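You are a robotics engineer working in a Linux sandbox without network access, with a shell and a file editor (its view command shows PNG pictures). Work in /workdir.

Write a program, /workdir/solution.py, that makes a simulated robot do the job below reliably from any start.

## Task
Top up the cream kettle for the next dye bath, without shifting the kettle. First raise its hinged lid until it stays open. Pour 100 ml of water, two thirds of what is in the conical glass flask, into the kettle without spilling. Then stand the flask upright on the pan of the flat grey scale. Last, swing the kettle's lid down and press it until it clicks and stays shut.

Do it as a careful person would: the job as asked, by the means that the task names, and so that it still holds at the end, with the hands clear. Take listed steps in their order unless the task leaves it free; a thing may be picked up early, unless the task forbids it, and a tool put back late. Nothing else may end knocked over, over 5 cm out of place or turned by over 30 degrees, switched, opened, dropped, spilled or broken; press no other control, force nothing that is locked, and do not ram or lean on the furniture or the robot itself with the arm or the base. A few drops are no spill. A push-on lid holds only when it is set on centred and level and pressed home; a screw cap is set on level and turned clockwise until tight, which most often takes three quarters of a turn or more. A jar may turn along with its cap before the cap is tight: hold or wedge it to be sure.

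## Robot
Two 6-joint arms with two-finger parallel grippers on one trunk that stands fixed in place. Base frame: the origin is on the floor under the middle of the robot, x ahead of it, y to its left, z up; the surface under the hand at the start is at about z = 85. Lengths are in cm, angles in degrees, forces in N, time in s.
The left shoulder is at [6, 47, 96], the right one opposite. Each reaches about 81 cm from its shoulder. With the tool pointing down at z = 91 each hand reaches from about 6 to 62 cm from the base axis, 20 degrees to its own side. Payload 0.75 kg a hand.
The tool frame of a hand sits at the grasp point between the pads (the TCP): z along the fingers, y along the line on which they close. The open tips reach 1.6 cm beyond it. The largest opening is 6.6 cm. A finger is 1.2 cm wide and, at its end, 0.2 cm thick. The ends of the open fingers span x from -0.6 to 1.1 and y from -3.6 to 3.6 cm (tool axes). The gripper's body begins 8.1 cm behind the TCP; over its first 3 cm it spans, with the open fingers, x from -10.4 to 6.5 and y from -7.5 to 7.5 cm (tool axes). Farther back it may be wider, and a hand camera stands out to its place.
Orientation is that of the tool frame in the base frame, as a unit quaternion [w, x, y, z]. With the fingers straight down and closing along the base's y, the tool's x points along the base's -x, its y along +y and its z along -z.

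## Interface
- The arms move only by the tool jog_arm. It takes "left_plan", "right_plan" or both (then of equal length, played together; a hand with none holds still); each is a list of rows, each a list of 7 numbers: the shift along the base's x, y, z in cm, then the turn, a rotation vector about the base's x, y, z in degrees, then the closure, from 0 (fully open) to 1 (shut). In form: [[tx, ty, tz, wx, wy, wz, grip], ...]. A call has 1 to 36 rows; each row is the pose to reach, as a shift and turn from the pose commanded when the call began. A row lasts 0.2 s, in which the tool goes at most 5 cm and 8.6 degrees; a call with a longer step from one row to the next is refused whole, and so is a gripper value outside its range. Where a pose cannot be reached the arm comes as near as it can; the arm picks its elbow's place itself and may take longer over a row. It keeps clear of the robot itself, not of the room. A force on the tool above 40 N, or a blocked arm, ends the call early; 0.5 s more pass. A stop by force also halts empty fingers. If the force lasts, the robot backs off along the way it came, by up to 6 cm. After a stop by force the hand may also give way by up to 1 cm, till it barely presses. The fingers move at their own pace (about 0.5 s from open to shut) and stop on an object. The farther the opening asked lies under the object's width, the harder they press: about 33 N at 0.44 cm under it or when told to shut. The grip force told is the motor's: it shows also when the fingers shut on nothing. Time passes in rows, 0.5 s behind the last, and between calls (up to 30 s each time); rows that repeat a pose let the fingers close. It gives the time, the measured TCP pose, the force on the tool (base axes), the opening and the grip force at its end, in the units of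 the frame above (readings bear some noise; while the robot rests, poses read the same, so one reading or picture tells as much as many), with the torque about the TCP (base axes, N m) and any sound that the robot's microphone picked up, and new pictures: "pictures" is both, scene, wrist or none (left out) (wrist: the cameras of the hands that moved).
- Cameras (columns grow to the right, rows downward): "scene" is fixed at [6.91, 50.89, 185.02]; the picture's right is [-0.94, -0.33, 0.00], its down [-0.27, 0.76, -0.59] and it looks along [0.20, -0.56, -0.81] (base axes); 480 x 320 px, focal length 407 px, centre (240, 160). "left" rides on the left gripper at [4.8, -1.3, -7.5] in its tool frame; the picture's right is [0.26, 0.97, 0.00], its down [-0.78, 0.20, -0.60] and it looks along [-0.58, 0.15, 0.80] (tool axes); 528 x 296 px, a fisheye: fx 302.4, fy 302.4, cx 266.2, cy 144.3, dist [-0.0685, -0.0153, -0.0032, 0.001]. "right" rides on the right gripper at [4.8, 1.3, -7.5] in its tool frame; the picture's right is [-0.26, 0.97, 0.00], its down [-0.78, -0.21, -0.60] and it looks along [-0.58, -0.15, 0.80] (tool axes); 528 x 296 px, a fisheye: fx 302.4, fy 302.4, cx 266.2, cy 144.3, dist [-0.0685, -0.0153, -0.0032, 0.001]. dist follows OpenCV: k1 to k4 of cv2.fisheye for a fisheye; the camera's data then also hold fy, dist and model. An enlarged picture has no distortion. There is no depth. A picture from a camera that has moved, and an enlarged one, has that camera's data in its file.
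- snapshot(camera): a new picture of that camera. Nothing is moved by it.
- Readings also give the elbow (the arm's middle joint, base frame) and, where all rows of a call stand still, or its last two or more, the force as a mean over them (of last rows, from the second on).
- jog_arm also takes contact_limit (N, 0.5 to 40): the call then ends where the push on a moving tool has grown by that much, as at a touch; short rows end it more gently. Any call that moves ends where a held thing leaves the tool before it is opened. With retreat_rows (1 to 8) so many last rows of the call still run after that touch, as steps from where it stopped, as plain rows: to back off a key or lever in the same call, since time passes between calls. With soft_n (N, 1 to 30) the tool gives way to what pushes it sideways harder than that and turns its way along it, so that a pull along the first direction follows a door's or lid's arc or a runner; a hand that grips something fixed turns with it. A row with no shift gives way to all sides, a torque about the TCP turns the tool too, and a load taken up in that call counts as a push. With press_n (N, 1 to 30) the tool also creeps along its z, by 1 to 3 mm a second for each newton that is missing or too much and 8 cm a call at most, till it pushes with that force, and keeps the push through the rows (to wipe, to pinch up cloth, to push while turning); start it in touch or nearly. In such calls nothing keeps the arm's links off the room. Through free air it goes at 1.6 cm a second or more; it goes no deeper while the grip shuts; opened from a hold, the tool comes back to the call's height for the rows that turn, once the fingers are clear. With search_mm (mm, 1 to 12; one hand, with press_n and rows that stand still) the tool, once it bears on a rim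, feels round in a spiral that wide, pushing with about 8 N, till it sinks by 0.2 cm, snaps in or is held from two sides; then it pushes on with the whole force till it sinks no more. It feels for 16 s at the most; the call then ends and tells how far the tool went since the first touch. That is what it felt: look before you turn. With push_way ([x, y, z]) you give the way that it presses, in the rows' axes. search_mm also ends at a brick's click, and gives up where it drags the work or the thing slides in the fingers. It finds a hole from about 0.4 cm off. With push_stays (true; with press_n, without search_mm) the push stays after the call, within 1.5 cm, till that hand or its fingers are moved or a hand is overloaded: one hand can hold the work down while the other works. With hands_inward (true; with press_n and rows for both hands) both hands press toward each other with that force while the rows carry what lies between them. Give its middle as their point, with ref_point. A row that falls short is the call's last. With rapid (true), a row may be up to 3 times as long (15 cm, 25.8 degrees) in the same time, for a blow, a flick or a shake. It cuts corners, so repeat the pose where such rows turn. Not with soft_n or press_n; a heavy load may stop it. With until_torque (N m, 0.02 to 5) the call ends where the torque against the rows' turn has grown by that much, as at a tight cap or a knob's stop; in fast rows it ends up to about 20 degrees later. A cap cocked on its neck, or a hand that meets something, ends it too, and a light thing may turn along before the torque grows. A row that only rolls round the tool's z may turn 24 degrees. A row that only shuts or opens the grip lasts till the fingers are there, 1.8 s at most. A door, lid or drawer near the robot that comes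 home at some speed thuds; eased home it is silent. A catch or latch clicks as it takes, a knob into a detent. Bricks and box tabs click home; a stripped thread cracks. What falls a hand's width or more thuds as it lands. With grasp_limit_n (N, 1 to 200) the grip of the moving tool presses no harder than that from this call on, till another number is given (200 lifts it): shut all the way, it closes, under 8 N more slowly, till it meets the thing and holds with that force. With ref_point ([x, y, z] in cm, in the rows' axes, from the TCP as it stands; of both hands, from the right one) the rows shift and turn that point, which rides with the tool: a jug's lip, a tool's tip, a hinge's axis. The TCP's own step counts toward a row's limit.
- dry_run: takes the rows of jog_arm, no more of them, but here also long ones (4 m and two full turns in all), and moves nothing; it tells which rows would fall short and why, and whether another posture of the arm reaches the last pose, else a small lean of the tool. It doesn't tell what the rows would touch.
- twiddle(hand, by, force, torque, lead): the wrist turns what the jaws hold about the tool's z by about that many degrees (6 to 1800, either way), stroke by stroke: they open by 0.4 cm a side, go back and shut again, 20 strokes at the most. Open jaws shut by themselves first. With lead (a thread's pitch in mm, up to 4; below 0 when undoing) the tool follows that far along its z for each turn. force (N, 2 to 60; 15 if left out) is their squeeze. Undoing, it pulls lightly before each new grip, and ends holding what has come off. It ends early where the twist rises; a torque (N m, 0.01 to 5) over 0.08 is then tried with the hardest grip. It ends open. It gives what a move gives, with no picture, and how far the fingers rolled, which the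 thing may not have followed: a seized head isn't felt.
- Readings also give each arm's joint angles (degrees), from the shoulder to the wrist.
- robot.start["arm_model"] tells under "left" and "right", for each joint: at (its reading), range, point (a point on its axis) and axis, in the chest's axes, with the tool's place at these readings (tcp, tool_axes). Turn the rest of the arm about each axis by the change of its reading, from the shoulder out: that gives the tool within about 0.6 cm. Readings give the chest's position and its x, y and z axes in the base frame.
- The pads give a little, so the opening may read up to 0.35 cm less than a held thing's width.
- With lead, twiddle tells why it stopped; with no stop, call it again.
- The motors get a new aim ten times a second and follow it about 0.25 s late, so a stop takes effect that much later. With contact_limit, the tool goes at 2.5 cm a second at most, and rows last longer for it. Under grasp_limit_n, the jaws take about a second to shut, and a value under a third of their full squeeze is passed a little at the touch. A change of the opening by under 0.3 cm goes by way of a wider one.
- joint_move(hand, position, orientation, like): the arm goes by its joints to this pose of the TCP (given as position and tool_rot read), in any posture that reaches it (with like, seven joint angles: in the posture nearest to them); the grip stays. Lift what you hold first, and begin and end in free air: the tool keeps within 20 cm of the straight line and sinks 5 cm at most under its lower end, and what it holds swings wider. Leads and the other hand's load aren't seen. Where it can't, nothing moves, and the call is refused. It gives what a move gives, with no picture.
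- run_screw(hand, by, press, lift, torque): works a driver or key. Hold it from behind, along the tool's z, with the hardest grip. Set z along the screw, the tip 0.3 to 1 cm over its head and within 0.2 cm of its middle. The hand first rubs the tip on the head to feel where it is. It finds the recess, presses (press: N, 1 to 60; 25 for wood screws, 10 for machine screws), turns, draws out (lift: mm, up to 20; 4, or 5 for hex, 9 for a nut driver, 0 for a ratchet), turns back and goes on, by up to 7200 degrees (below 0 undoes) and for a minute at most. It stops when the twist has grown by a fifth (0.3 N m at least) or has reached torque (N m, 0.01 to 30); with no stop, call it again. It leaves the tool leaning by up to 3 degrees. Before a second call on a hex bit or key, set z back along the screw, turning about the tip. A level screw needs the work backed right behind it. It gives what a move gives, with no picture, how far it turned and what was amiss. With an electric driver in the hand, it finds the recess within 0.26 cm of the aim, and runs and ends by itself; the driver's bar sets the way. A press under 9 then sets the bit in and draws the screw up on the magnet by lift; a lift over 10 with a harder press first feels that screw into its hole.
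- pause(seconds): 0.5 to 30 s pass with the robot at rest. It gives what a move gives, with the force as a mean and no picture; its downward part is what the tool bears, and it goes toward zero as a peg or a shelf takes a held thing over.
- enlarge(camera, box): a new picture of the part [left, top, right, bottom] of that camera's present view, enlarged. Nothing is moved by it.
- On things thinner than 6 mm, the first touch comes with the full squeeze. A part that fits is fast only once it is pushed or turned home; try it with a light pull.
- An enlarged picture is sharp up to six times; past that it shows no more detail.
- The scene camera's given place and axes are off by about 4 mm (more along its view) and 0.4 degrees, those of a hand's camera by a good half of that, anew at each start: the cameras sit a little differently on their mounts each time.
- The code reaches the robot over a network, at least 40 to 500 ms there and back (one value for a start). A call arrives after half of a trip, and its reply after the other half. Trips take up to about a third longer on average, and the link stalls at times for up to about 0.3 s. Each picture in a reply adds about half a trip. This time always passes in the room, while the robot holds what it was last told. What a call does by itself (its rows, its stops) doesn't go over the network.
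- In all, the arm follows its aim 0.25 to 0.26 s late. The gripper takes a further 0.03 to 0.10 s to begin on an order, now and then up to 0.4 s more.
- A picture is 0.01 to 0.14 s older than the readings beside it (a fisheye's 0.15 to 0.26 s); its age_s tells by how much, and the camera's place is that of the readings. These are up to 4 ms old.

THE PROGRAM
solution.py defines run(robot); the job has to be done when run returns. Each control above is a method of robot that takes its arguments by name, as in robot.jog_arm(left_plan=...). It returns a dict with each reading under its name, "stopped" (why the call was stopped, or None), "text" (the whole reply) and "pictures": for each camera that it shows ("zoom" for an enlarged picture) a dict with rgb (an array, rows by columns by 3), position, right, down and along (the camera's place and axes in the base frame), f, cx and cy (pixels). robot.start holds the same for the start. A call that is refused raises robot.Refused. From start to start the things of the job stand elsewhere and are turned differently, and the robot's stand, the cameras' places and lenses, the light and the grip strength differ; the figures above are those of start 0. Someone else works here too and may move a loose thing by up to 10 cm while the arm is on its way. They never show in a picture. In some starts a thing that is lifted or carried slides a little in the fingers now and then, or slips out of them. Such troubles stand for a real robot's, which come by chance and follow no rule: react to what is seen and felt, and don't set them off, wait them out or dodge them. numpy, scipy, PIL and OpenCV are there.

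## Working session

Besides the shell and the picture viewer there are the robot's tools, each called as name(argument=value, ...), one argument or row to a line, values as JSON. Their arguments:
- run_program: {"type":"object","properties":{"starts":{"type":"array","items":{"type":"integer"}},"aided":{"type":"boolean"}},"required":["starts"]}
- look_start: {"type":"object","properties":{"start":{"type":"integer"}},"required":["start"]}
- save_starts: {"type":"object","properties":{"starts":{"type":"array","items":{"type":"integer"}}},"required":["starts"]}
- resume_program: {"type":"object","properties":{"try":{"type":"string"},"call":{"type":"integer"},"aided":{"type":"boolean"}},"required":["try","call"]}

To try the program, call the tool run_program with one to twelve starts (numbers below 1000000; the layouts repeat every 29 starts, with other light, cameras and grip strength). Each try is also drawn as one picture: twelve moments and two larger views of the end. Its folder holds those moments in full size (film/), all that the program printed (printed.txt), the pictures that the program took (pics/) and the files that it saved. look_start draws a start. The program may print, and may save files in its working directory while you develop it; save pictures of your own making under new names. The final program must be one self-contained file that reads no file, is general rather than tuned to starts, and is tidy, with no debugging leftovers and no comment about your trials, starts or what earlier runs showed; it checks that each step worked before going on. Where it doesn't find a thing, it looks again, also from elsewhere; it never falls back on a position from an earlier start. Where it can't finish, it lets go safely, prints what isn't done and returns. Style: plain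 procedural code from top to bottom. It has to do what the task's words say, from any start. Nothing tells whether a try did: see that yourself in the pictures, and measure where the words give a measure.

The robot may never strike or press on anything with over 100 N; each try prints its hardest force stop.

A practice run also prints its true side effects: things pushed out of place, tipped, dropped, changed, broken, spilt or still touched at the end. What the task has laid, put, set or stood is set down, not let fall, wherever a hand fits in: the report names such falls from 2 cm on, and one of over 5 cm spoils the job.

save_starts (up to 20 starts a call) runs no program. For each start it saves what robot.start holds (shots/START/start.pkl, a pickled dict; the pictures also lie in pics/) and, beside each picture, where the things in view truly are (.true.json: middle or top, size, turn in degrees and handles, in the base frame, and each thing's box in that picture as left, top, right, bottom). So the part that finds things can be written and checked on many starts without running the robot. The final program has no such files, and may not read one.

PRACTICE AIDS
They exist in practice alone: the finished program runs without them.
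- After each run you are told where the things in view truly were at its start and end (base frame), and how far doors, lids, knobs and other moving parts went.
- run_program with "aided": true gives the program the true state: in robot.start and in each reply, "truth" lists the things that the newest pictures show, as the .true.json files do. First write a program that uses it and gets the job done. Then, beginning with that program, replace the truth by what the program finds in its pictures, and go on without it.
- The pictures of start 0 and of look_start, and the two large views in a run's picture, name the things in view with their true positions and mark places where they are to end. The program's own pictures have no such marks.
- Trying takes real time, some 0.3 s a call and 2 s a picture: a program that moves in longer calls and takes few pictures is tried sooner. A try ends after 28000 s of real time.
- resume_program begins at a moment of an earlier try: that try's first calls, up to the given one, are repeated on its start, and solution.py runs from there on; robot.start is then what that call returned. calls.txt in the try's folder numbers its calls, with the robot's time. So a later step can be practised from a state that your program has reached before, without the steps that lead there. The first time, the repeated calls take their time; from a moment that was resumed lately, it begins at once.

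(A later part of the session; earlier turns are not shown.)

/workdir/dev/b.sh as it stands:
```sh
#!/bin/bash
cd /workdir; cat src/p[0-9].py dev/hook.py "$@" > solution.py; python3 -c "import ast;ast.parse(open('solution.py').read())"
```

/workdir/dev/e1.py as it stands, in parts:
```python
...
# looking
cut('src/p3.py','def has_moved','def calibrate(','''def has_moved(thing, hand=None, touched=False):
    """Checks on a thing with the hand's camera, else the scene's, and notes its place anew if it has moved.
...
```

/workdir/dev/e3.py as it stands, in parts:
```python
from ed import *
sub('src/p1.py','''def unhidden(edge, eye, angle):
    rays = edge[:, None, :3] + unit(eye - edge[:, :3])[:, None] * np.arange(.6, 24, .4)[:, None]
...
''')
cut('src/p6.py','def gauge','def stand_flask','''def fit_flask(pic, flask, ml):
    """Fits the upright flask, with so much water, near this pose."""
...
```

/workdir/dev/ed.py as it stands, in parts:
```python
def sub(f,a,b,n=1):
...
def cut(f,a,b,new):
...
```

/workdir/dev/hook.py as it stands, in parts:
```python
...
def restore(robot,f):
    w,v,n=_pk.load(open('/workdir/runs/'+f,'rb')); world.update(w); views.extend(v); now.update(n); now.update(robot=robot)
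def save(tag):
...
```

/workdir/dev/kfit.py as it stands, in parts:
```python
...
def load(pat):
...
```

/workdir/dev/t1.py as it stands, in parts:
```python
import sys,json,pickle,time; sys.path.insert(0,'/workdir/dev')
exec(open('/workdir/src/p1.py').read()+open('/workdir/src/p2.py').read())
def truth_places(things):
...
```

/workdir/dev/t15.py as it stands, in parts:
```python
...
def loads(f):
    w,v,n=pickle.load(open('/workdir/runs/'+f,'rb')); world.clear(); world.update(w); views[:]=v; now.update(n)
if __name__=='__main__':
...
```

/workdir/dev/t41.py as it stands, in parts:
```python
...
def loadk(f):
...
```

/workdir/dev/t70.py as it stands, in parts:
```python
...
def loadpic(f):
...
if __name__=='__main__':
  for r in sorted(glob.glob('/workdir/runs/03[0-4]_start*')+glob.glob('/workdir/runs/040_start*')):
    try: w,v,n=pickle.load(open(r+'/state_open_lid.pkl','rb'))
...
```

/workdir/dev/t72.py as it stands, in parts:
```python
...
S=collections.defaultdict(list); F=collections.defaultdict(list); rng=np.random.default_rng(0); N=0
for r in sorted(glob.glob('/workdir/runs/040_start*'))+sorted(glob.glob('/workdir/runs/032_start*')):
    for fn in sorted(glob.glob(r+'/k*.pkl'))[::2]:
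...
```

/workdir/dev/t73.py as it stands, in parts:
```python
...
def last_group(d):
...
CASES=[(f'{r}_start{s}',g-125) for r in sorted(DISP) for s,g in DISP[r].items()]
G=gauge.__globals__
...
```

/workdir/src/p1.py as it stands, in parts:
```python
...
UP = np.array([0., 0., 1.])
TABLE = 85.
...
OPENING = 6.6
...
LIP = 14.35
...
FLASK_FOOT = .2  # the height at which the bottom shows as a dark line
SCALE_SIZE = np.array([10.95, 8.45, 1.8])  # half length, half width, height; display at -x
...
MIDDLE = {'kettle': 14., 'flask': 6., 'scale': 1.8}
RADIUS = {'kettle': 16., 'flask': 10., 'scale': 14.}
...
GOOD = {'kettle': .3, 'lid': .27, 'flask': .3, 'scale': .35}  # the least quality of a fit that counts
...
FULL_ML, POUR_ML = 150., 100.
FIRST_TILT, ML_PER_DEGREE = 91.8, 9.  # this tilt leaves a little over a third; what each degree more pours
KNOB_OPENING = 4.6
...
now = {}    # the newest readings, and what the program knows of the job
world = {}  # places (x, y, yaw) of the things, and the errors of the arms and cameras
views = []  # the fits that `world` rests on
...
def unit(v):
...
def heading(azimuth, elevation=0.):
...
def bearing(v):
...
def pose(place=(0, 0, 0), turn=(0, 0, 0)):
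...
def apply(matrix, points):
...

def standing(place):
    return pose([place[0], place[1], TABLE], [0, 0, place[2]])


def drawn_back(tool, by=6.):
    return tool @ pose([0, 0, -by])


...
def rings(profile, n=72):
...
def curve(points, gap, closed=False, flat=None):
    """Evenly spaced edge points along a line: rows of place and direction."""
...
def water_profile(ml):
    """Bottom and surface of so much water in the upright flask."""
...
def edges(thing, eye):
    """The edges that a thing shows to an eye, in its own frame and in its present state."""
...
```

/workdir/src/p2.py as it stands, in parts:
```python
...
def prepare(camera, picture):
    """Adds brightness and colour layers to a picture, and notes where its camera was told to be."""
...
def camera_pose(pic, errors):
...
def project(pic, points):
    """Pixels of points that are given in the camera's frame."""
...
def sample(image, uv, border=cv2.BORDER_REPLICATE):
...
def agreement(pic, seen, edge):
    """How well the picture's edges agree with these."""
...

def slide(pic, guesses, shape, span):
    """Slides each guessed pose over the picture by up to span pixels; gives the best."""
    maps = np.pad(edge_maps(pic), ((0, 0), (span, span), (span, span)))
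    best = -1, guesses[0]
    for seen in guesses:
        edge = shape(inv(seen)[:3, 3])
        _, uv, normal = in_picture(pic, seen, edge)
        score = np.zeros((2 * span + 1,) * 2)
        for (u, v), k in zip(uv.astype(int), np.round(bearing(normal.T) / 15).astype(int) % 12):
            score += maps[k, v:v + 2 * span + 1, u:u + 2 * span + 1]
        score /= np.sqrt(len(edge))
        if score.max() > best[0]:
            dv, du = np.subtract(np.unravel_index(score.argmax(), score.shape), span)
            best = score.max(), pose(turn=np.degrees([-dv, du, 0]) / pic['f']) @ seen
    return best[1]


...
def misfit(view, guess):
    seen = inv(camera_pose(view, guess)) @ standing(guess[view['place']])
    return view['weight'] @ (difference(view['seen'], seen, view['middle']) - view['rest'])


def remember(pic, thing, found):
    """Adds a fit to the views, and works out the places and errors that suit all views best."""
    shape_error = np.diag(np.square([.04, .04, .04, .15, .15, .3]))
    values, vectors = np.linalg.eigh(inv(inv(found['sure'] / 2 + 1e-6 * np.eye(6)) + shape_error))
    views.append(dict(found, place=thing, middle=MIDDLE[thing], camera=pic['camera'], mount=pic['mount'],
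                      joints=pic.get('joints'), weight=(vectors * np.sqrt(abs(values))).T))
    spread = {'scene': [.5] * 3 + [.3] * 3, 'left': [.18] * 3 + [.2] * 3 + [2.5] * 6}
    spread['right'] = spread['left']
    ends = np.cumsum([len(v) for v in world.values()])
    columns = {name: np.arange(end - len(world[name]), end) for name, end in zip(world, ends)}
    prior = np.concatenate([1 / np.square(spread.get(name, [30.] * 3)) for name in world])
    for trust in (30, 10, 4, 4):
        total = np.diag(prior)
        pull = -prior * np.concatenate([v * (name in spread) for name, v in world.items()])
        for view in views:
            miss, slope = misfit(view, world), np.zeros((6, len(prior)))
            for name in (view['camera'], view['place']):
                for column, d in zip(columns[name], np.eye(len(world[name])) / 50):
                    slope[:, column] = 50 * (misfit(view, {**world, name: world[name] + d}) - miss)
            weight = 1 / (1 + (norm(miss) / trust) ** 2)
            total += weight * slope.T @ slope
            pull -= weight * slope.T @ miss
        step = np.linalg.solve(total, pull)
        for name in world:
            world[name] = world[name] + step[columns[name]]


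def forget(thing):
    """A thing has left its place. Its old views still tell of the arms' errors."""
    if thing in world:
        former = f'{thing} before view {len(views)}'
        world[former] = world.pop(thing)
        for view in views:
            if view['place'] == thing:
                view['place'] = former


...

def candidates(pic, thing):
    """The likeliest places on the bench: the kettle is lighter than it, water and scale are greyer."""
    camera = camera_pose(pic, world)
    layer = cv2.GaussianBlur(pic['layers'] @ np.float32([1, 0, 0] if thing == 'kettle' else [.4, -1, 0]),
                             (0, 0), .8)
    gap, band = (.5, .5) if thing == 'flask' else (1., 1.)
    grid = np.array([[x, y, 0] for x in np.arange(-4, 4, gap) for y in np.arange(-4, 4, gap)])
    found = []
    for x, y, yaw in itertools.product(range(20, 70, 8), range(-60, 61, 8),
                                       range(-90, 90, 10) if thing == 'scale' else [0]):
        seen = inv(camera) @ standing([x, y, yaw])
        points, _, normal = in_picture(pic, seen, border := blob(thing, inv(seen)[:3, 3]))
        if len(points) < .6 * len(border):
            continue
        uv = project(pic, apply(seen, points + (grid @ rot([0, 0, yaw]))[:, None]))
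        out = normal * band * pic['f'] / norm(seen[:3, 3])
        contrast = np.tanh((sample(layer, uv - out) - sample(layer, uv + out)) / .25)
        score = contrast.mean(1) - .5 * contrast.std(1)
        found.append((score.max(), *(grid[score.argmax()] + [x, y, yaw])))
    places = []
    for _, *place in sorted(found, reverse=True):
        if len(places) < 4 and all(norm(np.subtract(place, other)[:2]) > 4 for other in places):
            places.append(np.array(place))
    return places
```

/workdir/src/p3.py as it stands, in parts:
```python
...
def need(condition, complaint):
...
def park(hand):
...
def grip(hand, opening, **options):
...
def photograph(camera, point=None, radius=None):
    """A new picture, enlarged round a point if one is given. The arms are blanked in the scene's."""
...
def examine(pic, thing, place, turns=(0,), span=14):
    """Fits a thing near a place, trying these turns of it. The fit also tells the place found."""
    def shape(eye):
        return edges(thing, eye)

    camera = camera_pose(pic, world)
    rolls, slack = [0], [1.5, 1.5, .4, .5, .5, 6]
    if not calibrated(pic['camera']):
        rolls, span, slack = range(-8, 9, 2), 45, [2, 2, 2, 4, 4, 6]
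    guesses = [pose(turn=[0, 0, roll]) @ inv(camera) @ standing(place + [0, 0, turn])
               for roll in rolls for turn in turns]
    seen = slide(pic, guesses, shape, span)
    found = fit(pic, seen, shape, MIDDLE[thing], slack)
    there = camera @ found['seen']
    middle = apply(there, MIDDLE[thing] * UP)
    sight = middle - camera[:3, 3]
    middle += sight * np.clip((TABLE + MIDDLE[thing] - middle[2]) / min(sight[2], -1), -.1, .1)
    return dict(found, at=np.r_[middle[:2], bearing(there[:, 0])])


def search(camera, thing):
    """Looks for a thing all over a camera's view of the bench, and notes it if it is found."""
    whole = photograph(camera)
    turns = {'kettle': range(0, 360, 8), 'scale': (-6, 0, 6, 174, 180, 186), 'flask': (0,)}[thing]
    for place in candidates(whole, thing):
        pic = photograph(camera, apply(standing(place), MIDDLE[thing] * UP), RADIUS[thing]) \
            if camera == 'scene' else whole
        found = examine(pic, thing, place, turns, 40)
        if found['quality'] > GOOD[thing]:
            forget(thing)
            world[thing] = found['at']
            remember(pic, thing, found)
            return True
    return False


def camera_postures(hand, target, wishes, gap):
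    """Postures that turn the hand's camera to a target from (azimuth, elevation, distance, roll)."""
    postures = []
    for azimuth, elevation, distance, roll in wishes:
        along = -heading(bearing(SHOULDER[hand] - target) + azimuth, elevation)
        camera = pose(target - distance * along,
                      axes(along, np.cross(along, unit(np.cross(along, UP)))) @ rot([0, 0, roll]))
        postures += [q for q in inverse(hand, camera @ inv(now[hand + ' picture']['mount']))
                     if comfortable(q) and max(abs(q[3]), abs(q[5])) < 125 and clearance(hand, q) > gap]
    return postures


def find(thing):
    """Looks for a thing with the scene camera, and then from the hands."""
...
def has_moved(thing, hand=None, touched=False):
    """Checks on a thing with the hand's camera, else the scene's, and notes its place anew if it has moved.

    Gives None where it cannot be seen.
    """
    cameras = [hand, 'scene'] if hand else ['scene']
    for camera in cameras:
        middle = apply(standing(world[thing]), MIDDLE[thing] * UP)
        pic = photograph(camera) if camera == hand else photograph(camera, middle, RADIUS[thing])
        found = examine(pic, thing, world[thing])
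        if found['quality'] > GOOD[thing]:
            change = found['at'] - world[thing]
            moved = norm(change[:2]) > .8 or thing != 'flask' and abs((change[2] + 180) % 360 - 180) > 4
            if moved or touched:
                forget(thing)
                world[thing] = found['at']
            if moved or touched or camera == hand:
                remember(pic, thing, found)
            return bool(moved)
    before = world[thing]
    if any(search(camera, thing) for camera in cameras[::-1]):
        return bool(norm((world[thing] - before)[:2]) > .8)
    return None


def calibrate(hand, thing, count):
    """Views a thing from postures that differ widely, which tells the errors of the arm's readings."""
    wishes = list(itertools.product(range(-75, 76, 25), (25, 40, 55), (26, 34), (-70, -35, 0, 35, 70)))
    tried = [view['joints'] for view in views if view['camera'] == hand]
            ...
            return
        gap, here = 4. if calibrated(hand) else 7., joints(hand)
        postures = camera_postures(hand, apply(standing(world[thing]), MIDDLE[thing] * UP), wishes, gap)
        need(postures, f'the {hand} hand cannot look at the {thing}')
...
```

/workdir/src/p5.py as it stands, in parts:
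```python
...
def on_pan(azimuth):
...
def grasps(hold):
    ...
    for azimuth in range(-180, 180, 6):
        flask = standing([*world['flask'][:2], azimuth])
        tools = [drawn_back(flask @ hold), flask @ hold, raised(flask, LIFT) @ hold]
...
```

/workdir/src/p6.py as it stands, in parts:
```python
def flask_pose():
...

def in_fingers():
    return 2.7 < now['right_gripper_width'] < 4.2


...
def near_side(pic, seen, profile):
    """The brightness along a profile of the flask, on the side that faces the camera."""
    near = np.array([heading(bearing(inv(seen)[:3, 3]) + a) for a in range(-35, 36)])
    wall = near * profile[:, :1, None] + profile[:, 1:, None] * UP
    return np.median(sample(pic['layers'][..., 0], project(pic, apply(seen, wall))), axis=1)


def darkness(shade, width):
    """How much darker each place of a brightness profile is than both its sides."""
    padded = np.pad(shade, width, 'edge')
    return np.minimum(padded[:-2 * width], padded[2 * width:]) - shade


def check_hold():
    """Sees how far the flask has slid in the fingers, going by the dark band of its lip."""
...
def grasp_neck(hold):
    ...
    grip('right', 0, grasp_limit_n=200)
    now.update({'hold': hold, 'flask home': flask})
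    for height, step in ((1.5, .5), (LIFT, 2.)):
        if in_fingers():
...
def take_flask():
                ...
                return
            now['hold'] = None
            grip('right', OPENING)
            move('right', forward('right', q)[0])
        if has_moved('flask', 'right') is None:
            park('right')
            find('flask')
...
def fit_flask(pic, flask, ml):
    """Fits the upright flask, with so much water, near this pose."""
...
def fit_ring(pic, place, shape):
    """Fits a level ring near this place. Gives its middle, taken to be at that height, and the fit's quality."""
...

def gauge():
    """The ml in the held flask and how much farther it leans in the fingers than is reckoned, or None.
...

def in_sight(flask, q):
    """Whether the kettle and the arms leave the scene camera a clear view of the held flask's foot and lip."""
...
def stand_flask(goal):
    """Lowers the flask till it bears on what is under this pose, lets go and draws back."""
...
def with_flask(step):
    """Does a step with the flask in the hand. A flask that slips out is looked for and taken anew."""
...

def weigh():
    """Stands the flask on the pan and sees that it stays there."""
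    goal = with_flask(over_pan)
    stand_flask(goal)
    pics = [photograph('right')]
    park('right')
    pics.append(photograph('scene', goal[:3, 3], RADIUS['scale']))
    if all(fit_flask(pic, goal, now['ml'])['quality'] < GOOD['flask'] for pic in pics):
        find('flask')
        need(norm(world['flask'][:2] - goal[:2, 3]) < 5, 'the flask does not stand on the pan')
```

View /workdir/pics/a.png

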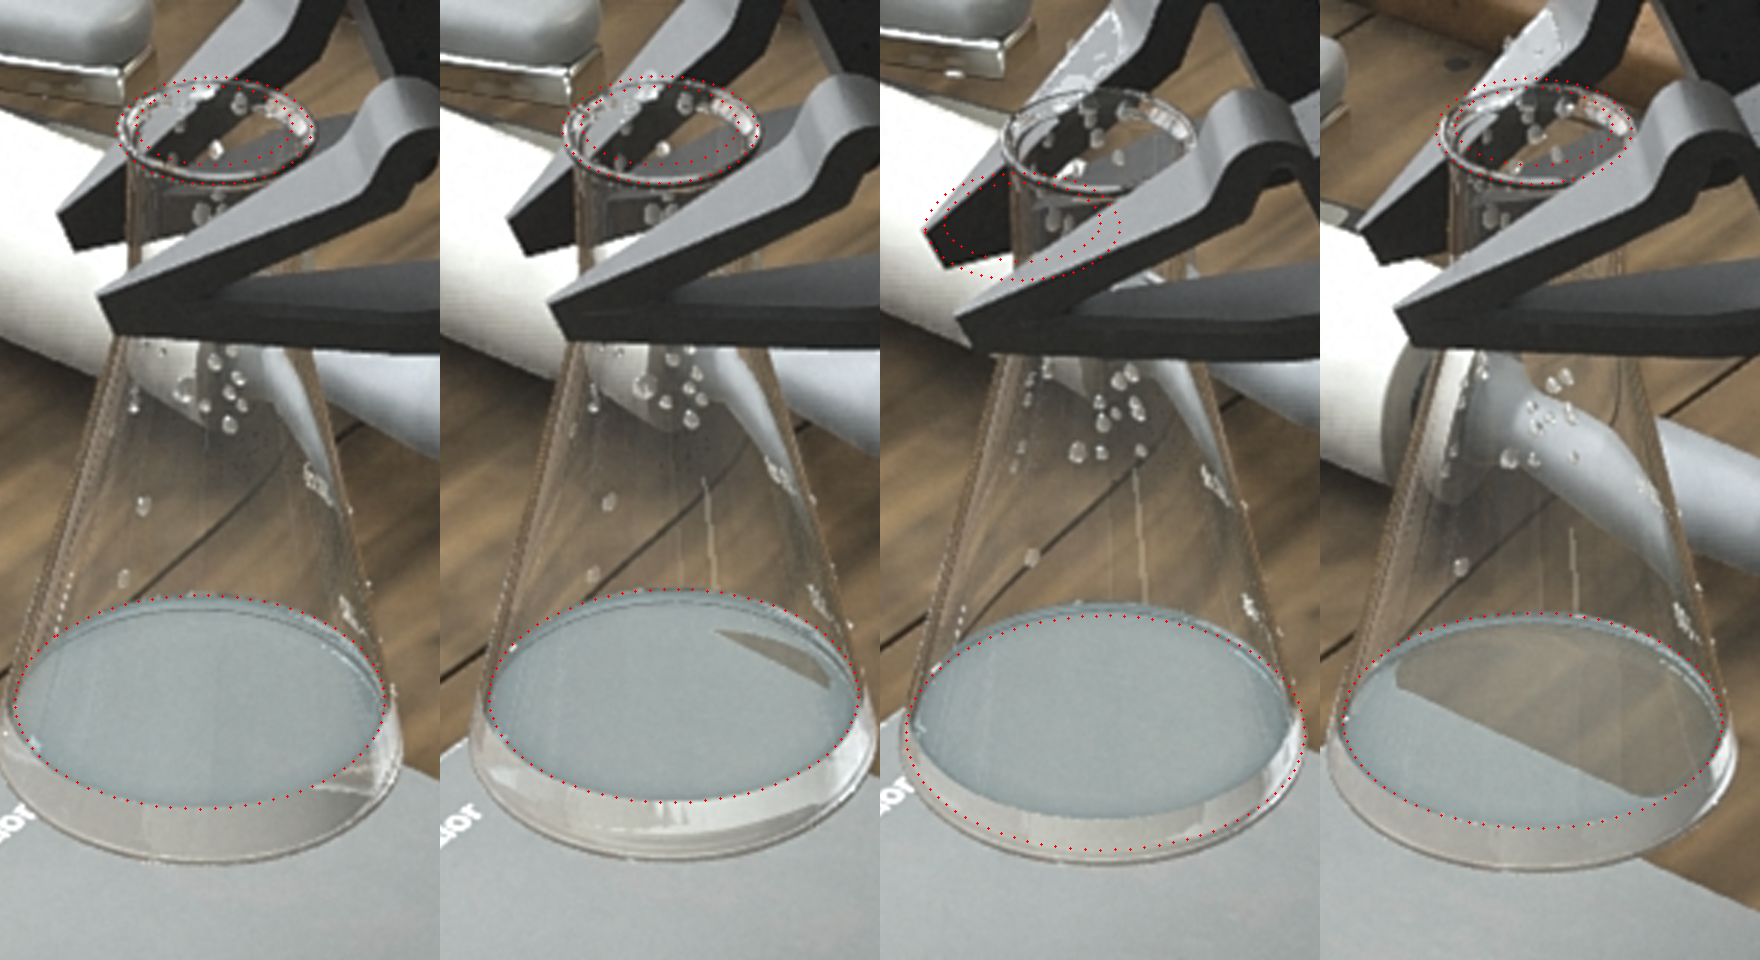

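```bash
cd /workdir/dev; cat > t76.py <<'E'
from t73 import *
_fr=fit_ring; rings_=[]
def fr(pic,place,shape):
    r=_fr(pic,place,shape); rings_.append((place,*r)); return r
G['fit_ring']=fr
for d,ml in CASES:
    for f in last_group('/workdir/runs/'+d)[-1:]:
        pic=loadk(f); G['photograph']=lambda *a: pic; del rings_[:]; r=gauge(); F=flask_pose(); cam=camera_pose(pic,world)
        tr=[t for t in now['truth'] if t['name']=='conical flask'][0]
        to=cam[:3,3]-F[:3,3]; h=heading(bearing(to)); el=np.degrees(np.arcsin(unit(to)[2]))
        radius,level=water_profile(ml)[1]
        mid,q=_fr(pic,apply(F,level*UP),lambda eye: curve(rings([(radius,0)]),.15,True))
        ax=unit(rings_[0][1]-mid)
        print(d,f'err {r[0]-ml:+.0f} elev {el:.0f} dist {norm(to):.0f} f {pic["f"]:.0f} lean to cam (true level) {np.degrees(ax@h):.1f} model {np.degrees(F[:3,2]@h):.1f} true tilt',tr['tilt'],'dz',round(tr['centre'][2]-apply(F,7.25*UP)[2],2),'size',tr.get('size'),'scene err',world['scene'][:3].round(1))
E
python3 t76.py
```

```text
026_start10 err -0 elev 44 dist 108 f 2089 lean to cam (true level) -0.7 model -0.4 true tilt 0 dz -0.0 size [8.4, 8.4, 14.5] scene err [-0.7  0.2  0.5]
026_start11 err -1 elev 59 dist 109 f 2062 lean to cam (true level) -0.0 model 0.1 true tilt 0 dz 0.04 size [8.4, 8.4, 14.5] scene err [ 0.2 -0.1  0.6]
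026_start12 err +0 elev 43 dist 102 f 1944 lean to cam (true level) -0.2 model -0.1 true tilt 1 dz -0.05 size [8.4, 8.4, 14.5] scene err [-0.1  0.2  0.1]
026_start7 err +1 elev 45 dist 155 f 2605 lean to cam (true level) 0.6 model 0.9 true tilt 1 dz -0.03 size [8.4, 8.4, 14.5] scene err [-1.2  0.6  1.3]
026_start8 err +3 elev 43 dist 149 f 2638 lean to cam (true level) -1.1 model -0.3 true tilt 0 dz -0.05 size [8.4, 8.4, 14.5] scene err [0.6 0.7 1.1]
026_start9 err +1 elev 39 dist 106 f 2049 lean to cam (true level) -4.3 model -0.1 true tilt 4 dz 0.22 size [8.4, 8.4, 14.5] scene err [-0.3  0.3  0.5]
027_start14 err +1 elev 50 dist 122 f 2264 lean to cam (true level) -2.0 model -0.5 true tilt 2 dz 0.1 size [8.4, 8.4, 14.5] scene err [-0.3 -0.   1.3]
027_start18 err -0 elev 40 dist 120 f 2180 lean to cam (true level) -0.5 model -0.1 true tilt 1 dz 0.03 size [8.4, 8.4, 14.5] scene err [ 0.6 -0.4 -0.2]
027_start20 err -1 elev 54 dist 104 f 1984 lean to cam (true level) -0.3 model 0.1 true tilt 1 dz 0.11 size [8.4, 8.4, 14.5] scene err [ 0.1 -1.2 -0.2]
027_start21 err -2 elev 51 dist 93 f 1770 lean to cam (true level) 0.1 model -0.1 true tilt 1 dz 0.09 size [8.4, 8.4, 14.5] scene err [-0.2 -0.5  0.5]
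027_start22 err +2 elev 59 dist 108 f 2040 lean to cam (true level) -1.1 model -0.1 true tilt 1 dz 0.03 size [8.4, 8.4, 14.5] scene err [0.4 0.5 0.5]
027_start23 err +9 elev 46 dist 104 f 1985 lean to cam (true level) -3.5 model 0.5 true tilt 1 dz 1.0 size [8.4, 8.4, 14.5] scene err [ 0.2 -0.1  0.7]
027_start24 err -6 elev 52 dist 116 f 2221 lean to cam (true level) -1.2 model 0.0 true tilt 6 dz 0.18 size [8.4, 8.4, 14.5] scene err [-0.1 -0.4  0.3]
027_start25 err +16 elev 39 dist 110 f 2131 lean to cam (true level) -5.4 model 0.2 true tilt 3 dz 0.87 size [8.4, 8.4, 14.5] scene err [ 0.9 -0.6  0.4]
027_start26 err -1 elev 58 dist 109 f 2089 lean to cam (true level) 0.4 model -0.1 true tilt 1 dz -0.15 size [8.4, 8.4, 14.5] scene err [-0.4 -0.3  0.3]
027_start27 err +2 elev 59 dist 99 f 1875 lean to cam (true level) -3.9 model -0.9 true tilt 4 dz 0.92 size [8.4, 8.4, 14.5] scene err [ 0.3 -0.2  0.5]
032_start28 err -2 elev 70 dist 99 f 1557 lean to cam (true level) -0.7 model 0.0 true tilt 1 dz 0.03 size [8.4, 8.4, 14.5] scene err [-0.2 -0.  -0. ]
032_start66 err -1 elev 56 dist 101 f 1604 lean to cam (true level) -0.1 model -0.3 true tilt 1 dz -0.11 size [8.4, 8.4, 14.5] scene err [ 0.2 -0.4  0.4]
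032_start72 err +1 elev 52 dist 111 f 1776 lean to cam (true level) 0.8 model 0.3 true tilt 1 dz -0.03 size [8.4, 8.4, 14.5] scene err [ 0.1 -0.1  0.1]
032_start74 err +0 elev 45 dist 90 f 1429 lean to cam (true level) -0.5 model -0.2 true tilt 1 dz 0.06 size [8.4, 8.4, 14.5] scene err [-0.7  0.5 -0.5]
032_start81 err -1 elev 51 dist 105 f 1666 lean to cam (true level) 0.6 model -0.0 true tilt 1 dz 0.1 size [8.4, 8.4, 14.5] scene err [-0.3 -0.1  0.3]
032_start83 err +1 elev 49 dist 158 f 2605 lean to cam (true level) -0.2 model -0.9 true tilt 1 dz 0.16 size [8.4, 8.4, 14.5] scene err [ 0.1 -0.1  1.1]
039_start100 err +2 elev 58 dist 102 f 1604 lean to cam (true level) 0.3 model -0.2 true tilt 1 dz -0.01 size [8.4, 8.4, 14.5] scene err [-0.4 -0.8 -0.4]
039_start27 err +0 elev 60 dist 100 f 1575 lean to cam (true level) -0.6 model 0.0 true tilt 1 dz 0.23 size [8.4, 8.4, 14.5] scene err [ 0.3 -0.3  0.5]
040_start112 err +13 elev 35 dist 125 f 2039 lean to cam (true level) -3.0 model 0.0 true tilt 0 dz 0.29 size [8.4, 8.4, 14.5] scene err [0.2 0.3 0.4]
040_start113 err -1 elev 62 dist 110 f 1741 lean to cam (true level) 0.3 model -0.1 true tilt 1 dz -0.13 size [8.4, 8.4, 14.5] scene err [0.7 0.1 0.9]
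040_start114 err +4 elev 39 dist 135 f 2198 lean to cam (true level) -1.4 model -0.4 true tilt 0 dz 0.05 size [8.4, 8.4, 14.5] scene err [-0.2 -1.   0.5]
040_start115 err +4 elev 46 dist 102 f 1618 lean to cam (true level) -1.3 model -0.2 true tilt 0 dz 0.16 size [8.4, 8.4, 14.5] scene err [ 0.7 -0.2  1. ]
040_start116 err +1 elev 45 dist 142 f 2294 lean to cam (true level) 0.4 model -0.1 true tilt 1 dz 0.3 size [8.4, 8.4, 14.5] scene err [ 0.6 -0.2  0.5]
040_start118 err -1 elev 48 dist 112 f 1804 lean to cam (true level) 1.3 model 0.4 true tilt 1 dz -0.06 size [8.4, 8.4, 14.5] scene err [0.6 0.6 0.5]
040_start121 err +3 elev 39 dist 112 f 1804 lean to cam (true level) -0.1 model 0.5 true tilt 1 dz 0.0 size [8.4, 8.4, 14.5] scene err [0.6 0.1 0.8]
040_start122 err -13 elev 51 dist 160 f 2605 lean to cam (true level) -1.9 model -0.7 true tilt 1 dz -0.06 size [8.4, 8.4, 14.5] scene err [0.1 0.1 1.3]
040_start123 err +1 elev 46 dist 104 f 1673 lean to cam (true level) 0.5 model 0.0 true tilt 1 dz 0.12 size [8.4, 8.4, 14.5] scene err [-0.2 -0.8  0.3]
```

```bash
cd /workdir/dev; cat > t77.py <<'E'
from t73 import *
def near_side2(pic, seen, profile):
    near = np.array([heading(bearing(inv(seen)[:3, 3]) + a) for a in range(-35, 36)])
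    wall = near * profile[:, :1, None] + profile[:, 1:, None] * UP
    return np.median(sample(pic['layers'], project(pic, apply(seen, wall))), axis=1)
def gauge2(pic,sig,colour=True,FOOT=FLASK_FOOT):
    flask, amounts = flask_pose(), np.arange(10, 200.)
    camera = camera_pose(pic, world)
    if 'lip' not in pic:
        pic['lip']=fit_ring(prepare('scene', pic), apply(flask, LIP * UP), lip_edges)
        pic['ml']=max((50, 75, 110, 150), key=lambda ml: fit_flask(pic, flask, ml)['quality'])
    lip, clear = pic['lip']; ml=pic['ml']
    toward = heading(bearing(camera[:3, 3] - flask[:3, 3]))
    ways = np.array([np.cross(UP, toward), toward, flask[:3, 0], flask[:3, 1]])[:, :2] / np.array(sig)[:, None]
    for _ in range(3):
        radius, level = water_profile(ml)[1]
        middle, quality = fit_ring(pic, apply(flask, level * UP), lambda eye: curve(rings([(radius, 0)]), .15, True))
        off = (unit(lip - middle) - flask[:3, 2])[:2]
        d, res = np.linalg.lstsq(ways, ways @ off * [1, 1, 0, 0])[:2]
        axis, depths = unit(flask[:3, 2] + [*d, 0]), np.arange(-.8, level + 1.2, .02)
        rise = radius * axis @ toward
        seen = inv(camera) @ pose(middle, np.degrees(np.cross(UP, axis)))
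        shade = near_side2(pic, seen, np.c_[radius + .275 * (depths - rise), rise - depths])
        change = np.roll(shade, -5, 0) - np.roll(shade, 5, 0)
        top = depths[((change @ colour) * (abs(depths) < .3)).argmax()]
        foot = depths[(darkness(shade[:, 0], 9) * (depths > top + .4) * (depths < level + 1)).argmax()]
        ml = np.interp(foot - top - rise + FOOT, [water_profile(a)[1, 1] for a in amounts], amounts)
    return ml, np.degrees(axis @ flask[:3, 0]), np.degrees(np.sqrt(res[0])), min(clear, quality)
if __name__=='__main__':
  V=[((.4,1.,99,99),(1,0,0)),((.4,1.,99,99),(1,1,0)),((.4,1.,99,99),(0,1,0)),((.4,1.,99,99),(.5,1,-1)),((.4,1.,8,.6),(1,1,0)),((.4,1.5,8,.6),(1,1,0)),((.4,2,8,.5),(1,1,0)),((.4,1.5,3,.6),(1,1,0))]
  E=[]
  for d,ml in CASES:
    for f in last_group('/workdir/runs/'+d):
        pic=loadk(f); R=[gauge2(pic,*v) for v in V]; E.append([r[0]-ml for r in R]+[R[5][1],R[5][2]])
        if abs(np.array(E[-1][:-2])).max()>4: print(d,np.round(E[-1],1).tolist(),flush=True)
  E=np.array(E); ok=(abs(E[:,-2])<2.5)&(E[:,-1]<3)
  print('n',ok.sum(),'mean',E[ok].mean(0).round(1),'sd',E[ok].std(0).round(1),'max',abs(E[ok]).max(0).round(1))
E
time python3 t77.py
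```

```text
026_start8 [2.1, 5.6, 5.0, 4.9, 0.3, 0.7, 0.1, -0.3, 0.0, 0.9]
026_start8 [3.1, 4.3, 5.8, 4.4, 1.7, 1.3, 1.1, 1.3, -0.4, 0.5]
026_start8 [3.1, 4.4, 4.4, 4.4, 0.7, 1.3, 1.1, 1.3, -0.4, 0.5]
026_start9 [2.8, 2.8, 4.3, 2.8, 3.0, 4.0, 2.7, -0.1, -4.7, 0.7]
027_start18 [6.9, 6.9, 8.2, 6.9, 0.4, -0.9, -0.7, -0.8, 0.5, 1.4]
027_start23 [9.6, 9.6, 10.9, 10.9, 7.3, 6.7, 3.6, 4.8, -3.9, 1.2]
027_start23 [9.4, 9.4, 10.6, 9.6, 8.1, 6.1, 3.7, 4.2, -3.7, 1.3]
027_start23 [8.7, 8.7, 9.0, 8.7, 8.0, 6.3, 4.7, 5.4, -3.8, 1.1]
027_start24 [-5.1, -4.7, -3.4, -3.4, -5.3, -5.2, -5.2, -5.4, -6.1, 0.8]
027_start24 [-5.0, -5.9, -1.2, -5.9, -5.1, -4.9, -4.8, -5.0, -6.0, 0.8]
027_start24 [-5.7, -4.5, -3.1, -4.5, -4.9, -4.8, -4.7, -5.0, -6.2, 0.8]
027_start25 [15.1, 15.1, 13.3, 13.6, 14.5, 13.3, 12.3, 10.3, -6.9, 1.0]
027_start25 [15.9, 15.7, 15.7, 15.7, 14.2, 13.2, 12.3, 11.2, -7.2, 1.0]
027_start25 [15.8, 15.8, 14.5, 15.7, 14.5, 14.7, 13.9, 11.3, -7.4, 1.0]
039_start100 [3.1, 3.1, 4.1, 3.1, 1.9, 0.6, 0.3, -0.1, -1.8, 0.8]
040_start112 [-31.0, -31.0, -31.0, -31.0, -14.3, -10.1, -4.0, -9.9, 6.2, 6.7]
040_start112 [-31.0, -31.0, -31.0, -31.0, -12.1, -7.1, -5.1, -6.9, 6.4, 6.5]
040_start112 [-31.0, -31.0, -31.0, -31.0, -14.5, -8.2, -6.1, -7.0, 6.4, 6.6]
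040_start112 [12.8, 15.6, 14.8, 15.6, 2.5, 1.9, 0.0, 1.9, 0.1, 1.9]
040_start112 [12.9, 14.2, 16.6, 14.6, 3.5, 2.0, 1.1, 2.0, 0.1, 1.9]
040_start112 [12.8, 14.4, 14.4, 14.4, 1.6, 1.1, 0.2, 1.1, 0.1, 1.9]
040_start114 [2.7, 2.7, 6.7, 3.7, 2.8, 2.9, 2.9, 3.3, -1.3, 0.2]
040_start114 [2.5, 2.8, 8.3, 2.8, 2.9, 2.8, 2.9, 2.2, -1.3, 0.2]
040_start114 [3.7, 4.2, 7.4, 4.2, 4.1, 4.0, 5.0, 4.4, -1.4, 0.2]
040_start115 [2.4, 2.4, 4.0, 2.4, 2.1, 2.0, 2.7, 2.5, -1.1, 0.2]
040_start115 [2.7, 2.8, 4.2, 2.8, 2.4, 2.3, 1.8, 1.8, -1.0, 0.2]
040_start115 [3.9, 3.9, 5.2, 3.9, 3.0, 2.4, 2.0, 1.9, -1.0, 0.4]
040_start116 [3.9, 3.9, 5.6, 4.3, 2.7, 2.2, 1.8, 1.2, -3.2, 0.5]
040_start116 [2.8, 4.3, 4.7, 4.3, 3.7, 3.2, 2.8, 1.6, -3.1, 0.6]
040_start116 [2.8, 2.9, 6.4, 3.9, 1.2, 0.3, -0.4, 0.5, 0.8, 0.7]
040_start121 [0.1, 0.3, 4.2, 2.7, 2.1, 2.5, 3.4, 1.9, -1.2, 0.6]
040_start121 [2.6, 3.5, 4.8, 3.8, 4.1, 4.3, 3.5, 3.7, -1.2, 0.2]
040_start122 [-11.3, 0.9, 2.1, 1.2, 0.1, -0.3, -0.5, -0.4, -1.1, 0.5]
040_start122 [-13.9, 1.0, 1.0, 1.0, 0.3, -0.1, -1.2, -1.1, -1.2, 0.4]
n 90 mean [ 0.6  1.4  2.4  1.6  0.2  0.1 -0.2  0.  -0.1  0.5] sd [3.4 3.  3.2 3.  1.6 1.7 1.8 1.6 0.8 0.4] max [13.9 15.6 16.6 15.6  4.1  4.3  5.   4.4  1.9  1.9]
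real	1m18.082s
user	1m14.167s
sys	0m3.751s
```

```bash
cd /workdir/dev; cat > t78.py <<'E'
from t73 import *
X=[]
for d,ml in CASES:
    P=[float(x) for x in re.findall(r'<< pour ([0-9.]+)',open(f'/workdir/runs/{d}/log.txt').read())]
    if P and not d.startswith('025'): X.append((max(P),ml,len(P))); print(d,P,ml,round(ml+9*(max(P)-92),1))
X=np.array(X); print(np.polyfit(X[:,0]-92,X[:,1],1))
for n in (1,2): s=X[X[:,2]==n]; v=s[:,1]+9*(s[:,0]-92); print(n,len(s),v.mean(),v.std())
E
python3 t78.py
```

```text
026_start10 [92.17] 54 55.5
026_start11 [92.31, 93.0] 52 61.0
026_start12 [92.0, 92.74] 47 53.7
026_start7 [92.21, 93.08] 47 56.7
026_start8 [91.98, 92.97] 51 59.7
026_start9 [92.4] 53 56.6
027_start14 [92.24, 93.7] 50 65.3
027_start18 [92.33] 50 53.0
027_start20 [92.57] 55 60.1
027_start21 [92.0, 94.73] 41 65.6
027_start22 [92.54, 93.38] 50 62.4
027_start23 [92.23, 93.75] 45 60.8
027_start24 [92.1, 92.79] 52 59.1
027_start25 [92.59] 57 62.3
027_start26 [92.28] 53 55.5
027_start27 [92.41] 57 60.7
032_start28 [92.32, 93.44] 49 62.0
032_start66 [92.33] 54 57.0
032_start72 [92.42] 51 54.8
032_start74 [91.89, 93.2] 49 59.8
032_start81 [92.27, 93.65] 48 62.9
032_start83 [92.43, 93.14, 93.8] 47 63.2
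039_start100 [90.79, 93.32, 94.69] 42 66.2
039_start27 [90.89, 92.18] 54 55.6
040_start112 [92.24, 94.39] 41 62.5
040_start113 [92.39] 54 57.5
040_start114 [92.1] 51 51.9
040_start115 [92.04, 93.5] 48 61.5
040_start116 [91.87, 92.9] 48 56.1
040_start118 [91.7, 92.53] 53 57.8
040_start121 [92.04, 93.03] 50 59.3
040_start122 [92.25] 53 55.2
040_start123 [92.14, 93.42] 47 59.8
[-4.81069147 54.9176362 ]
1 12 56.68 2.9635901650981835
2 19 60.07473684210527 3.0672246471380435
```

```bash
cd /workdir; cp -r src src_bak_040; cd dev; cat > e6.py <<'E'
from ed import *
sub('src/p1.py','FIRST_TILT, ML_PER_DEGREE = 91.8, 9.','FIRST_TILT, ML_PER_DEGREE = 92.2, 9.')
cut('src/p1.py','def standing(place):','def drawn_back','''def standing(place, floor=TABLE):
    return pose([place[0], place[1], floor], [0, 0, place[2]])


def resting(thing, place):
    """A thing's pose at a place: on the bench, or the flask on the scale."""
    if thing == 'flask' and 'scale' in world:
        if (abs(inv(standing(world['scale'])) @ standing(place))[:2, 3] < SCALE_SIZE[:2]).all():
            return standing(place, TABLE + SCALE_SIZE[2])
    return standing(place)


def middle_of(thing, place):
    return apply(resting(thing, place), MIDDLE[thing] * UP)


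''')
sub('src/p2.py',"standing(guess[view['place']])","standing(guess[view['place']], view['floor'])")
sub('src/p2.py',"""    views.append(dict(found, place=thing, middle=MIDDLE[thing], camera=pic['camera'], mount=pic['mount'],
                      joints=pic.get('joints'), weight=(vectors * np.sqrt(abs(values))).T))""",
"""    views.append(dict(found, place=thing, middle=MIDDLE[thing], floor=resting(thing, world[thing])[2, 3],
                      camera=pic['camera'], mount=pic['mount'], joints=pic.get('joints'),
                      weight=(vectors * np.sqrt(abs(values))).T))""")
sub('src/p2.py',"f'{thing} before view {len(views)}'","f'{thing} formerly {len(world)}'")
sub('src/p2.py','''def slide(pic, guesses''','''def stands_out(pic, seen, edge):
    """Whether these edges suit the picture far better here than all round, as they do not on rough things."""
    beside = [pose(turn=np.degrees(20 / pic['f']) * heading(a)) @ seen for a in range(0, 360, 45)]
    return agreement(pic, seen, edge) > 2.4 * np.mean([agreement(pic, other, edge) for other in beside])


def slide(pic, guesses''')
sub('src/p2.py','def candidates(pic, thing):','def candidates(pic, thing, near):')
sub('src/p2.py','''        seen = inv(camera) @ standing([x, y, yaw])
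''','''        if near is not None and norm(near[:2] - [x, y]) > 17:
            continue
        seen = inv(camera) @ standing([x, y, yaw])
''')
sub('src/p2.py','''            places.append(np.array(place))
    return places''','''            places.append(np.array(place))
    return places if near is None else places + [near]''')
sub('src/p3.py','standing(place + [0, 0, turn])','resting(thing, place + [0, 0, turn])')
sub('src/p3.py','(TABLE + MIDDLE[thing] - middle[2])','(middle_of(thing, place) - middle)[2]')
cut('src/p3.py','def search(camera, thing):','def camera_postures','''def search(camera, thing, near=None):
    """Looks for a thing all over a camera's view of the bench, or only near a place. Notes it if it is found."""
    whole, finds = photograph(camera), []
    turns = {'kettle': range(0, 360, 8), 'scale': (-6, 0, 6, 174, 180, 186), 'flask': (0,)}[thing]
    for place in candidates(whole, thing, near):
        pic = photograph(camera, middle_of(thing, place), RADIUS[thing]) if camera == 'scene' else whole
        found = examine(pic, thing, place, turns, 40)
        if found['quality'] > GOOD[thing] and stands_out(pic, found['seen'], edges(thing, inv(found['seen'])[:3, 3])):
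            finds.append((pic, found))
            if found['quality'] > GOOD[thing] + .2:
                break
    if finds:
        pic, found = max(finds, key=lambda find: find[1]['quality'])
        forget(thing)
        world[thing] = found['at']
        remember(pic, thing, found)
    return bool(finds)


''')
sub('src/p3.py',"        middle = apply(standing(world[thing]), MIDDLE[thing] * UP)\n","        middle = middle_of(thing, world[thing])\n")
sub('src/p3.py',"search(camera, thing) for camera in cameras[::-1]","search(camera, thing, before) for camera in cameras[::-1]")
sub('src/p3.py',"apply(standing(world[thing]), MIDDLE[thing] * UP), wishes","middle_of(thing, world[thing]), wishes")
sub('src/p5.py',"standing([*world['flask'][:2], azimuth])","resting('flask', [*world['flask'][:2], azimuth])")
sub('src/p6.py',"standing([*world['flask'][:2], azimuth])","resting('flask', [*world['flask'][:2], azimuth])")
sub('src/p6.py','''def in_fingers():
    return 2.7 < now['right_gripper_width'] < 4.2''','''def in_fingers():
    """The opening reads less as the neck slides in toward the palm, so only nearly shut fingers are empty."""
    return 1 < now['right_gripper_width'] < 5''')
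sub('src/p6.py','''    now.update({'hold': hold, 'flask home': flask})
''','''    if not 2.7 < now['right_gripper_width'] < 4.2:
        return False
    now.update({'hold': hold, 'flask home': flask})
''')
sub('src/p6.py','"""The brightness along a profile','"""The brightness and colour along a profile')
sub('src/p6.py',"sample(pic['layers'][..., 0], project(pic, apply(seen, wall)))","sample(pic['layers'], project(pic, apply(seen, wall)))")
cut('src/p6.py','def darkness(shade, width):','def check_hold','''def darkness(shade, width):
    """How much darker each place of a profile is than both its sides."""
    padded = np.pad(shade[:, 0], width, 'edge')
    return np.minimum(padded[:-2 * width], padded[2 * width:]) - shade[:, 0]


''')
cut('src/p6.py','def gauge():','def in_sight','''def likeliest_axis(flask, seen, toward):
    """The held flask's axis, and how badly the axis seen suits it.

    A picture tells the lean toward its camera poorly, but the flask can swing only one way in the fingers.
    """
    ways = np.array([np.cross(UP, toward) / .4, toward / 1.5, flask[:3, 0] / 4, flask[:3, 1] / .6])[:, :2]
    lean, miss, *_ = np.linalg.lstsq(ways, ways @ (seen - flask[:3, 2])[:2] * [1, 1, 0, 0], rcond=None)
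    return unit(flask[:3, 2] + [*lean, 0]), np.degrees(np.sqrt(miss[0]))


def gauge():
    """The ml in the held flask and how much farther it leans in the fingers than is reckoned, or None.

    The level shows as a band between the water's surface and the foot, the lean as the line from the
    middle of that surface to the lip.
    """
    flask, amounts = flask_pose(), np.arange(10, 200.)
    pic = photograph('scene', apply(flask, 7 * UP), 9.5)
    camera = camera_pose(pic, world)
    toward = heading(bearing(camera[:3, 3] - flask[:3, 3]))
    lip, clear = fit_ring(prepare('scene', pic), apply(flask, LIP * UP), lip_edges)
    ml = max((50, 75, 110, 150), key=lambda ml: fit_flask(pic, flask, ml)['quality'])
    for _ in range(3):
        radius, level = water_profile(ml)[1]
        middle, quality = fit_ring(pic, apply(flask, level * UP), lambda eye: curve(rings([(radius, 0)]), .15, True))
        axis, miss = likeliest_axis(flask, unit(lip - middle), toward)
        rise, depths = radius * axis @ toward, np.arange(-.8, level + 1.2, .02)
        seen = inv(camera) @ pose(middle, np.degrees(np.cross(UP, axis)))
        shade = near_side(pic, seen, np.c_[radius + .275 * (depths - rise), rise - depths])
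        warmer = (np.roll(shade, -5, 0) - np.roll(shade, 5, 0)) @ [1, 1, 0]  # the band is lighter or less blue
        top = depths[(warmer * (abs(depths) < .3)).argmax()]
        foot = depths[(darkness(shade, 9) * (depths > top + .4) * (depths < level + 1)).argmax()]
        ml = np.interp(foot - top - rise + FLASK_FOOT, [water_profile(a)[1, 1] for a in amounts], amounts)
    return (ml, np.degrees(axis @ flask[:3, 0])) if min(clear, quality) > GOOD['flask'] and miss < 3 else None


''')
sub('src/p6.py','''        now['hold'] = None
        grip('right', OPENING)
        park('right')
        find('flask')
    need(False, 'the flask keeps''','''        world['flask'], now['hold'] = np.r_[flask_pose()[:2, 3], 0], None
        grip('right', OPENING)
        park('right')
        if has_moved('flask') is None:
            find('flask')
    need(False, 'the flask keeps''')
cut('src/p6.py','def weigh():',None,'''def weigh():
    """Stands the flask on the pan and sees that it stays there."""
    for _ in range(3):
        stand_flask(with_flask(over_pan))
        seen = has_moved('flask', 'right') is not None
        park('right')
        has_moved('scale')
        if has_moved('flask') is None and not seen:
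            find('flask')
        if norm(world['flask'][:2] - on_pan(0)[:2, 3]) < 4:
            return
    need(False, 'the flask does not stand on the pan')


''')
E
python3 e6.py; sed -i 's/views\[:\]=v; now.update(n)/views[:]=[dict({"floor":TABLE},**x) for x in v]; now.update(n)/' t15.py; sed -i "s/views.extend(v); now.update(n)/views.extend(dict({'floor':TABLE},**x) for x in v); now.update(n)/" hook.py
python3 t73.py 2>&1 | grep -v "^025" | awk '{print}' | cut -c1-100 | tail -14
cat > t79.py <<'E'
from t70 import *
import re
for r in sorted(glob.glob('/workdir/runs/040_start*')+glob.glob('/workdir/runs/039_start*')+glob.glob('/workdir/runs/032_start*')):
    try: w,v,n=pickle.load(open(r+'/state_weigh.pkl','rb'))
    except Exception: continue
    k=int(re.search(r'SAVED weigh after call (\d+)',open(r+'/log.txt').read())[1]); out=[]
    for cam in ('right','scene'):
        fn=[f for f in sorted(glob.glob(f'{r}/k*_{cam}.pkl')) if int(f.split('/')[-1][1:4])<=k][-1]
        pic,d=loadpic(fn); views[:]=[dict(camera='right')]*3
        f=examine(pic,'flask',world['flask']); e=edges('flask',inv(f['seen'])[:3,3])
        tr=[t for t in now['truth'] if t['name']=='conical flask']
        out.append(f"{cam} q {f['quality']:.2f} old {fit_flask(pic,resting('flask',world['flask']),now['ml'])['quality']:.2f} out {stands_out(pic,f['seen'],e)} d {np.round(f['at'][:2]-world['flask'][:2],1)}")
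    f=examine(pic,'scale',world['scale'])
    print(r[14:],*out,f"scale q {f['quality']:.2f} d",np.round(f['at']-world['scale'],1),sep=' | ')
E
python3 t79.py
```

```text
032_start74 49 -0/0.2 -1/0.4 -1/0.3
032_start81 48 -3/1.0 -1/0.8 -2/1.0
032_start83 47 +3/0.2 +2/0.2 +2/0.2
039_start100 42 +0/-1.7 -0/-1.8 +0/-1.7 -3/1.3 -1/1.1 -2/0.9
039_start27 54 +0/-1.3 -0/-1.4 +1/-1.4
040_start112 41 None None None +2/0.1 +2/0.1 +1/0.1
040_start113 54 -2/0.6 -1/0.6 -1/0.5
040_start114 51 +3/-1.2 +2/-1.2 +5/-1.3
040_start115 48 +3/-1.1 +2/-0.9 +2/-0.9
040_start116 48 +0/-2.7 +2/-3.0 +3/-3.0 +0/1.4 -1/1.1 +0/0.7 +0/1.4
040_start118 53 +1/0.7 +0/0.8 -0/0.8
040_start121 50 +3/-0.9 +2/-1.1 +3/-1.2
040_start122 53 -0/-1.0 -0/-1.1 -0/-1.0 -1/-1.2 -0/-1.0
040_start123 47 +0/1.0 -1/1.1 -0/1.2
032_start28 | right q 0.45 old 0.47 out True d [-0.1 -0.2] | scene q 0.47 old 0.53 out True d [-0.  -0.1] | scale q 0.72 d | [ 0.  -0.   0.2]
032_start60 | right q 0.52 old 0.50 out True d [ 0.2 -0.1] | scene q 0.43 old 0.51 out True d [0.2 0. ] | scale q 0.63 d | [ 0.1 -0.   0.7]
032_start66 | right q 0.45 old 0.52 out True d [-0.   0.1] | scene q 0.59 old 0.56 out True d [-0.   0.1] | scale q 0.66 d | [ 0.1  0.  -0.2]
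032_start72 | right q 0.45 old 0.44 out True d [0.2 0.4] | scene q 0.54 old 0.52 out True d [-0.   0.1] | scale q 0.67 d | [-0.  -0.   0.2]
032_start74 | right q 0.47 old 0.46 out True d [0.  0.1] | scene q 0.53 old 0.57 out True d [ 0.1 -0.1] | scale q 0.60 d | [ 0.2 -0.  -0.4]
032_start81 | right q 0.43 old 0.49 out True d [ 0.1 -0. ] | scene q 0.55 old 0.53 out True d [0.2 0.1] | scale q 0.66 d | [-0.  -0.   0.1]
032_start83 | right q 0.39 old 0.45 out True d [-0.1 -0.3] | scene q 0.51 old 0.55 out True d [-0.1 -0.2] | scale q 0.64 d | [-0.1  0.   0.2]
039_start100 | right q 0.41 old 0.47 out True d [ 0.4 -0. ] | scene q 0.52 old 0.52 out True d [0.4 0.1] | scale q 0.76 d | [-0.  -0.   0.3]
039_start27 | right q 0.44 old 0.46 out True d [0. 0.] | scene q 0.51 old 0.52 out True d [0.1 0.3] | scale q 0.74 d | [-0.   0.   0.3]
039_start74 | right q 0.42 old 0.46 out True d [ 0.3 -0. ] | scene q 0.55 old 0.57 out True d [ 0.4 -0.1] | scale q 0.70 d | [ 0.1 -0.  -0.3]
040_start112 | right q 0.43 old 0.44 out True d [ 0.3 -0. ] | scene q 0.44 old 0.51 out True d [0.4 0.3] | scale q 0.59 d | [0.  0.  0.2]
040_start113 | right q 0.52 old 0.49 out True d [-0.1  0. ] | scene q 0.57 old 0.56 out True d [-0.3  0. ] | scale q 0.78 d | [-0.  -0.   0.1]
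040_start114 | right q 0.45 old 0.46 out True d [-0.  -0.2] | scene q 0.54 old 0.56 out True d [ 0.  -0.1] | scale q 0.74 d | [0.  0.  0.3]
040_start115 | right q 0.43 old 0.47 out True d [-0.  -0.2] | scene q 0.54 old 0.57 out True d [-0.1 -0. ] | scale q 0.73 d | [-0.  -0.   0.1]
040_start116 | right q 0.44 old 0.43 out True d [ 0.3 -0.1] | scene q 0.50 old 0.54 out True d [0.3 0.1] | scale q 0.68 d | [-0.  -0.   0.1]
040_start118 | right q 0.43 old 0.45 out True d [0.3 0. ] | scene q 0.51 old 0.53 out True d [ 0.4 -0. ] | scale q 0.63 d | [0.1 0.  0.3]
040_start119 | right q 0.49 old 0.45 out True d [-0.1  0.3] | scene q 0.52 old 0.54 out True d [-0.1  0.3] | scale q 0.74 d | [ 0.   0.  -0.1]
040_start121 | right q 0.45 old 0.51 out True d [0.1 0.2] | scene q 0.53 old 0.55 out True d [0.  0.2] | scale q 0.73 d | [ 0. -0.  0.]
040_start122 | right q 0.39 old 0.42 out True d [ 0.2 -0.1] | scene q 0.47 old 0.46 out True d [ 0.4 -0.2] | scale q 0.61 d | [ 0. -0.  0.]
040_start123 | right q 0.47 old 0.46 out True d [-0.1 -0.1] | scene q 0.56 old 0.57 out True d [-0.2 -0.1] | scale q 0.72 d | [-0.  0.  0.]
```

```bash
cd /workdir; sed -i "/display.png/d" dev/x8.py; dev/b.sh dev/x8.py
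```

```text
(no output)
```

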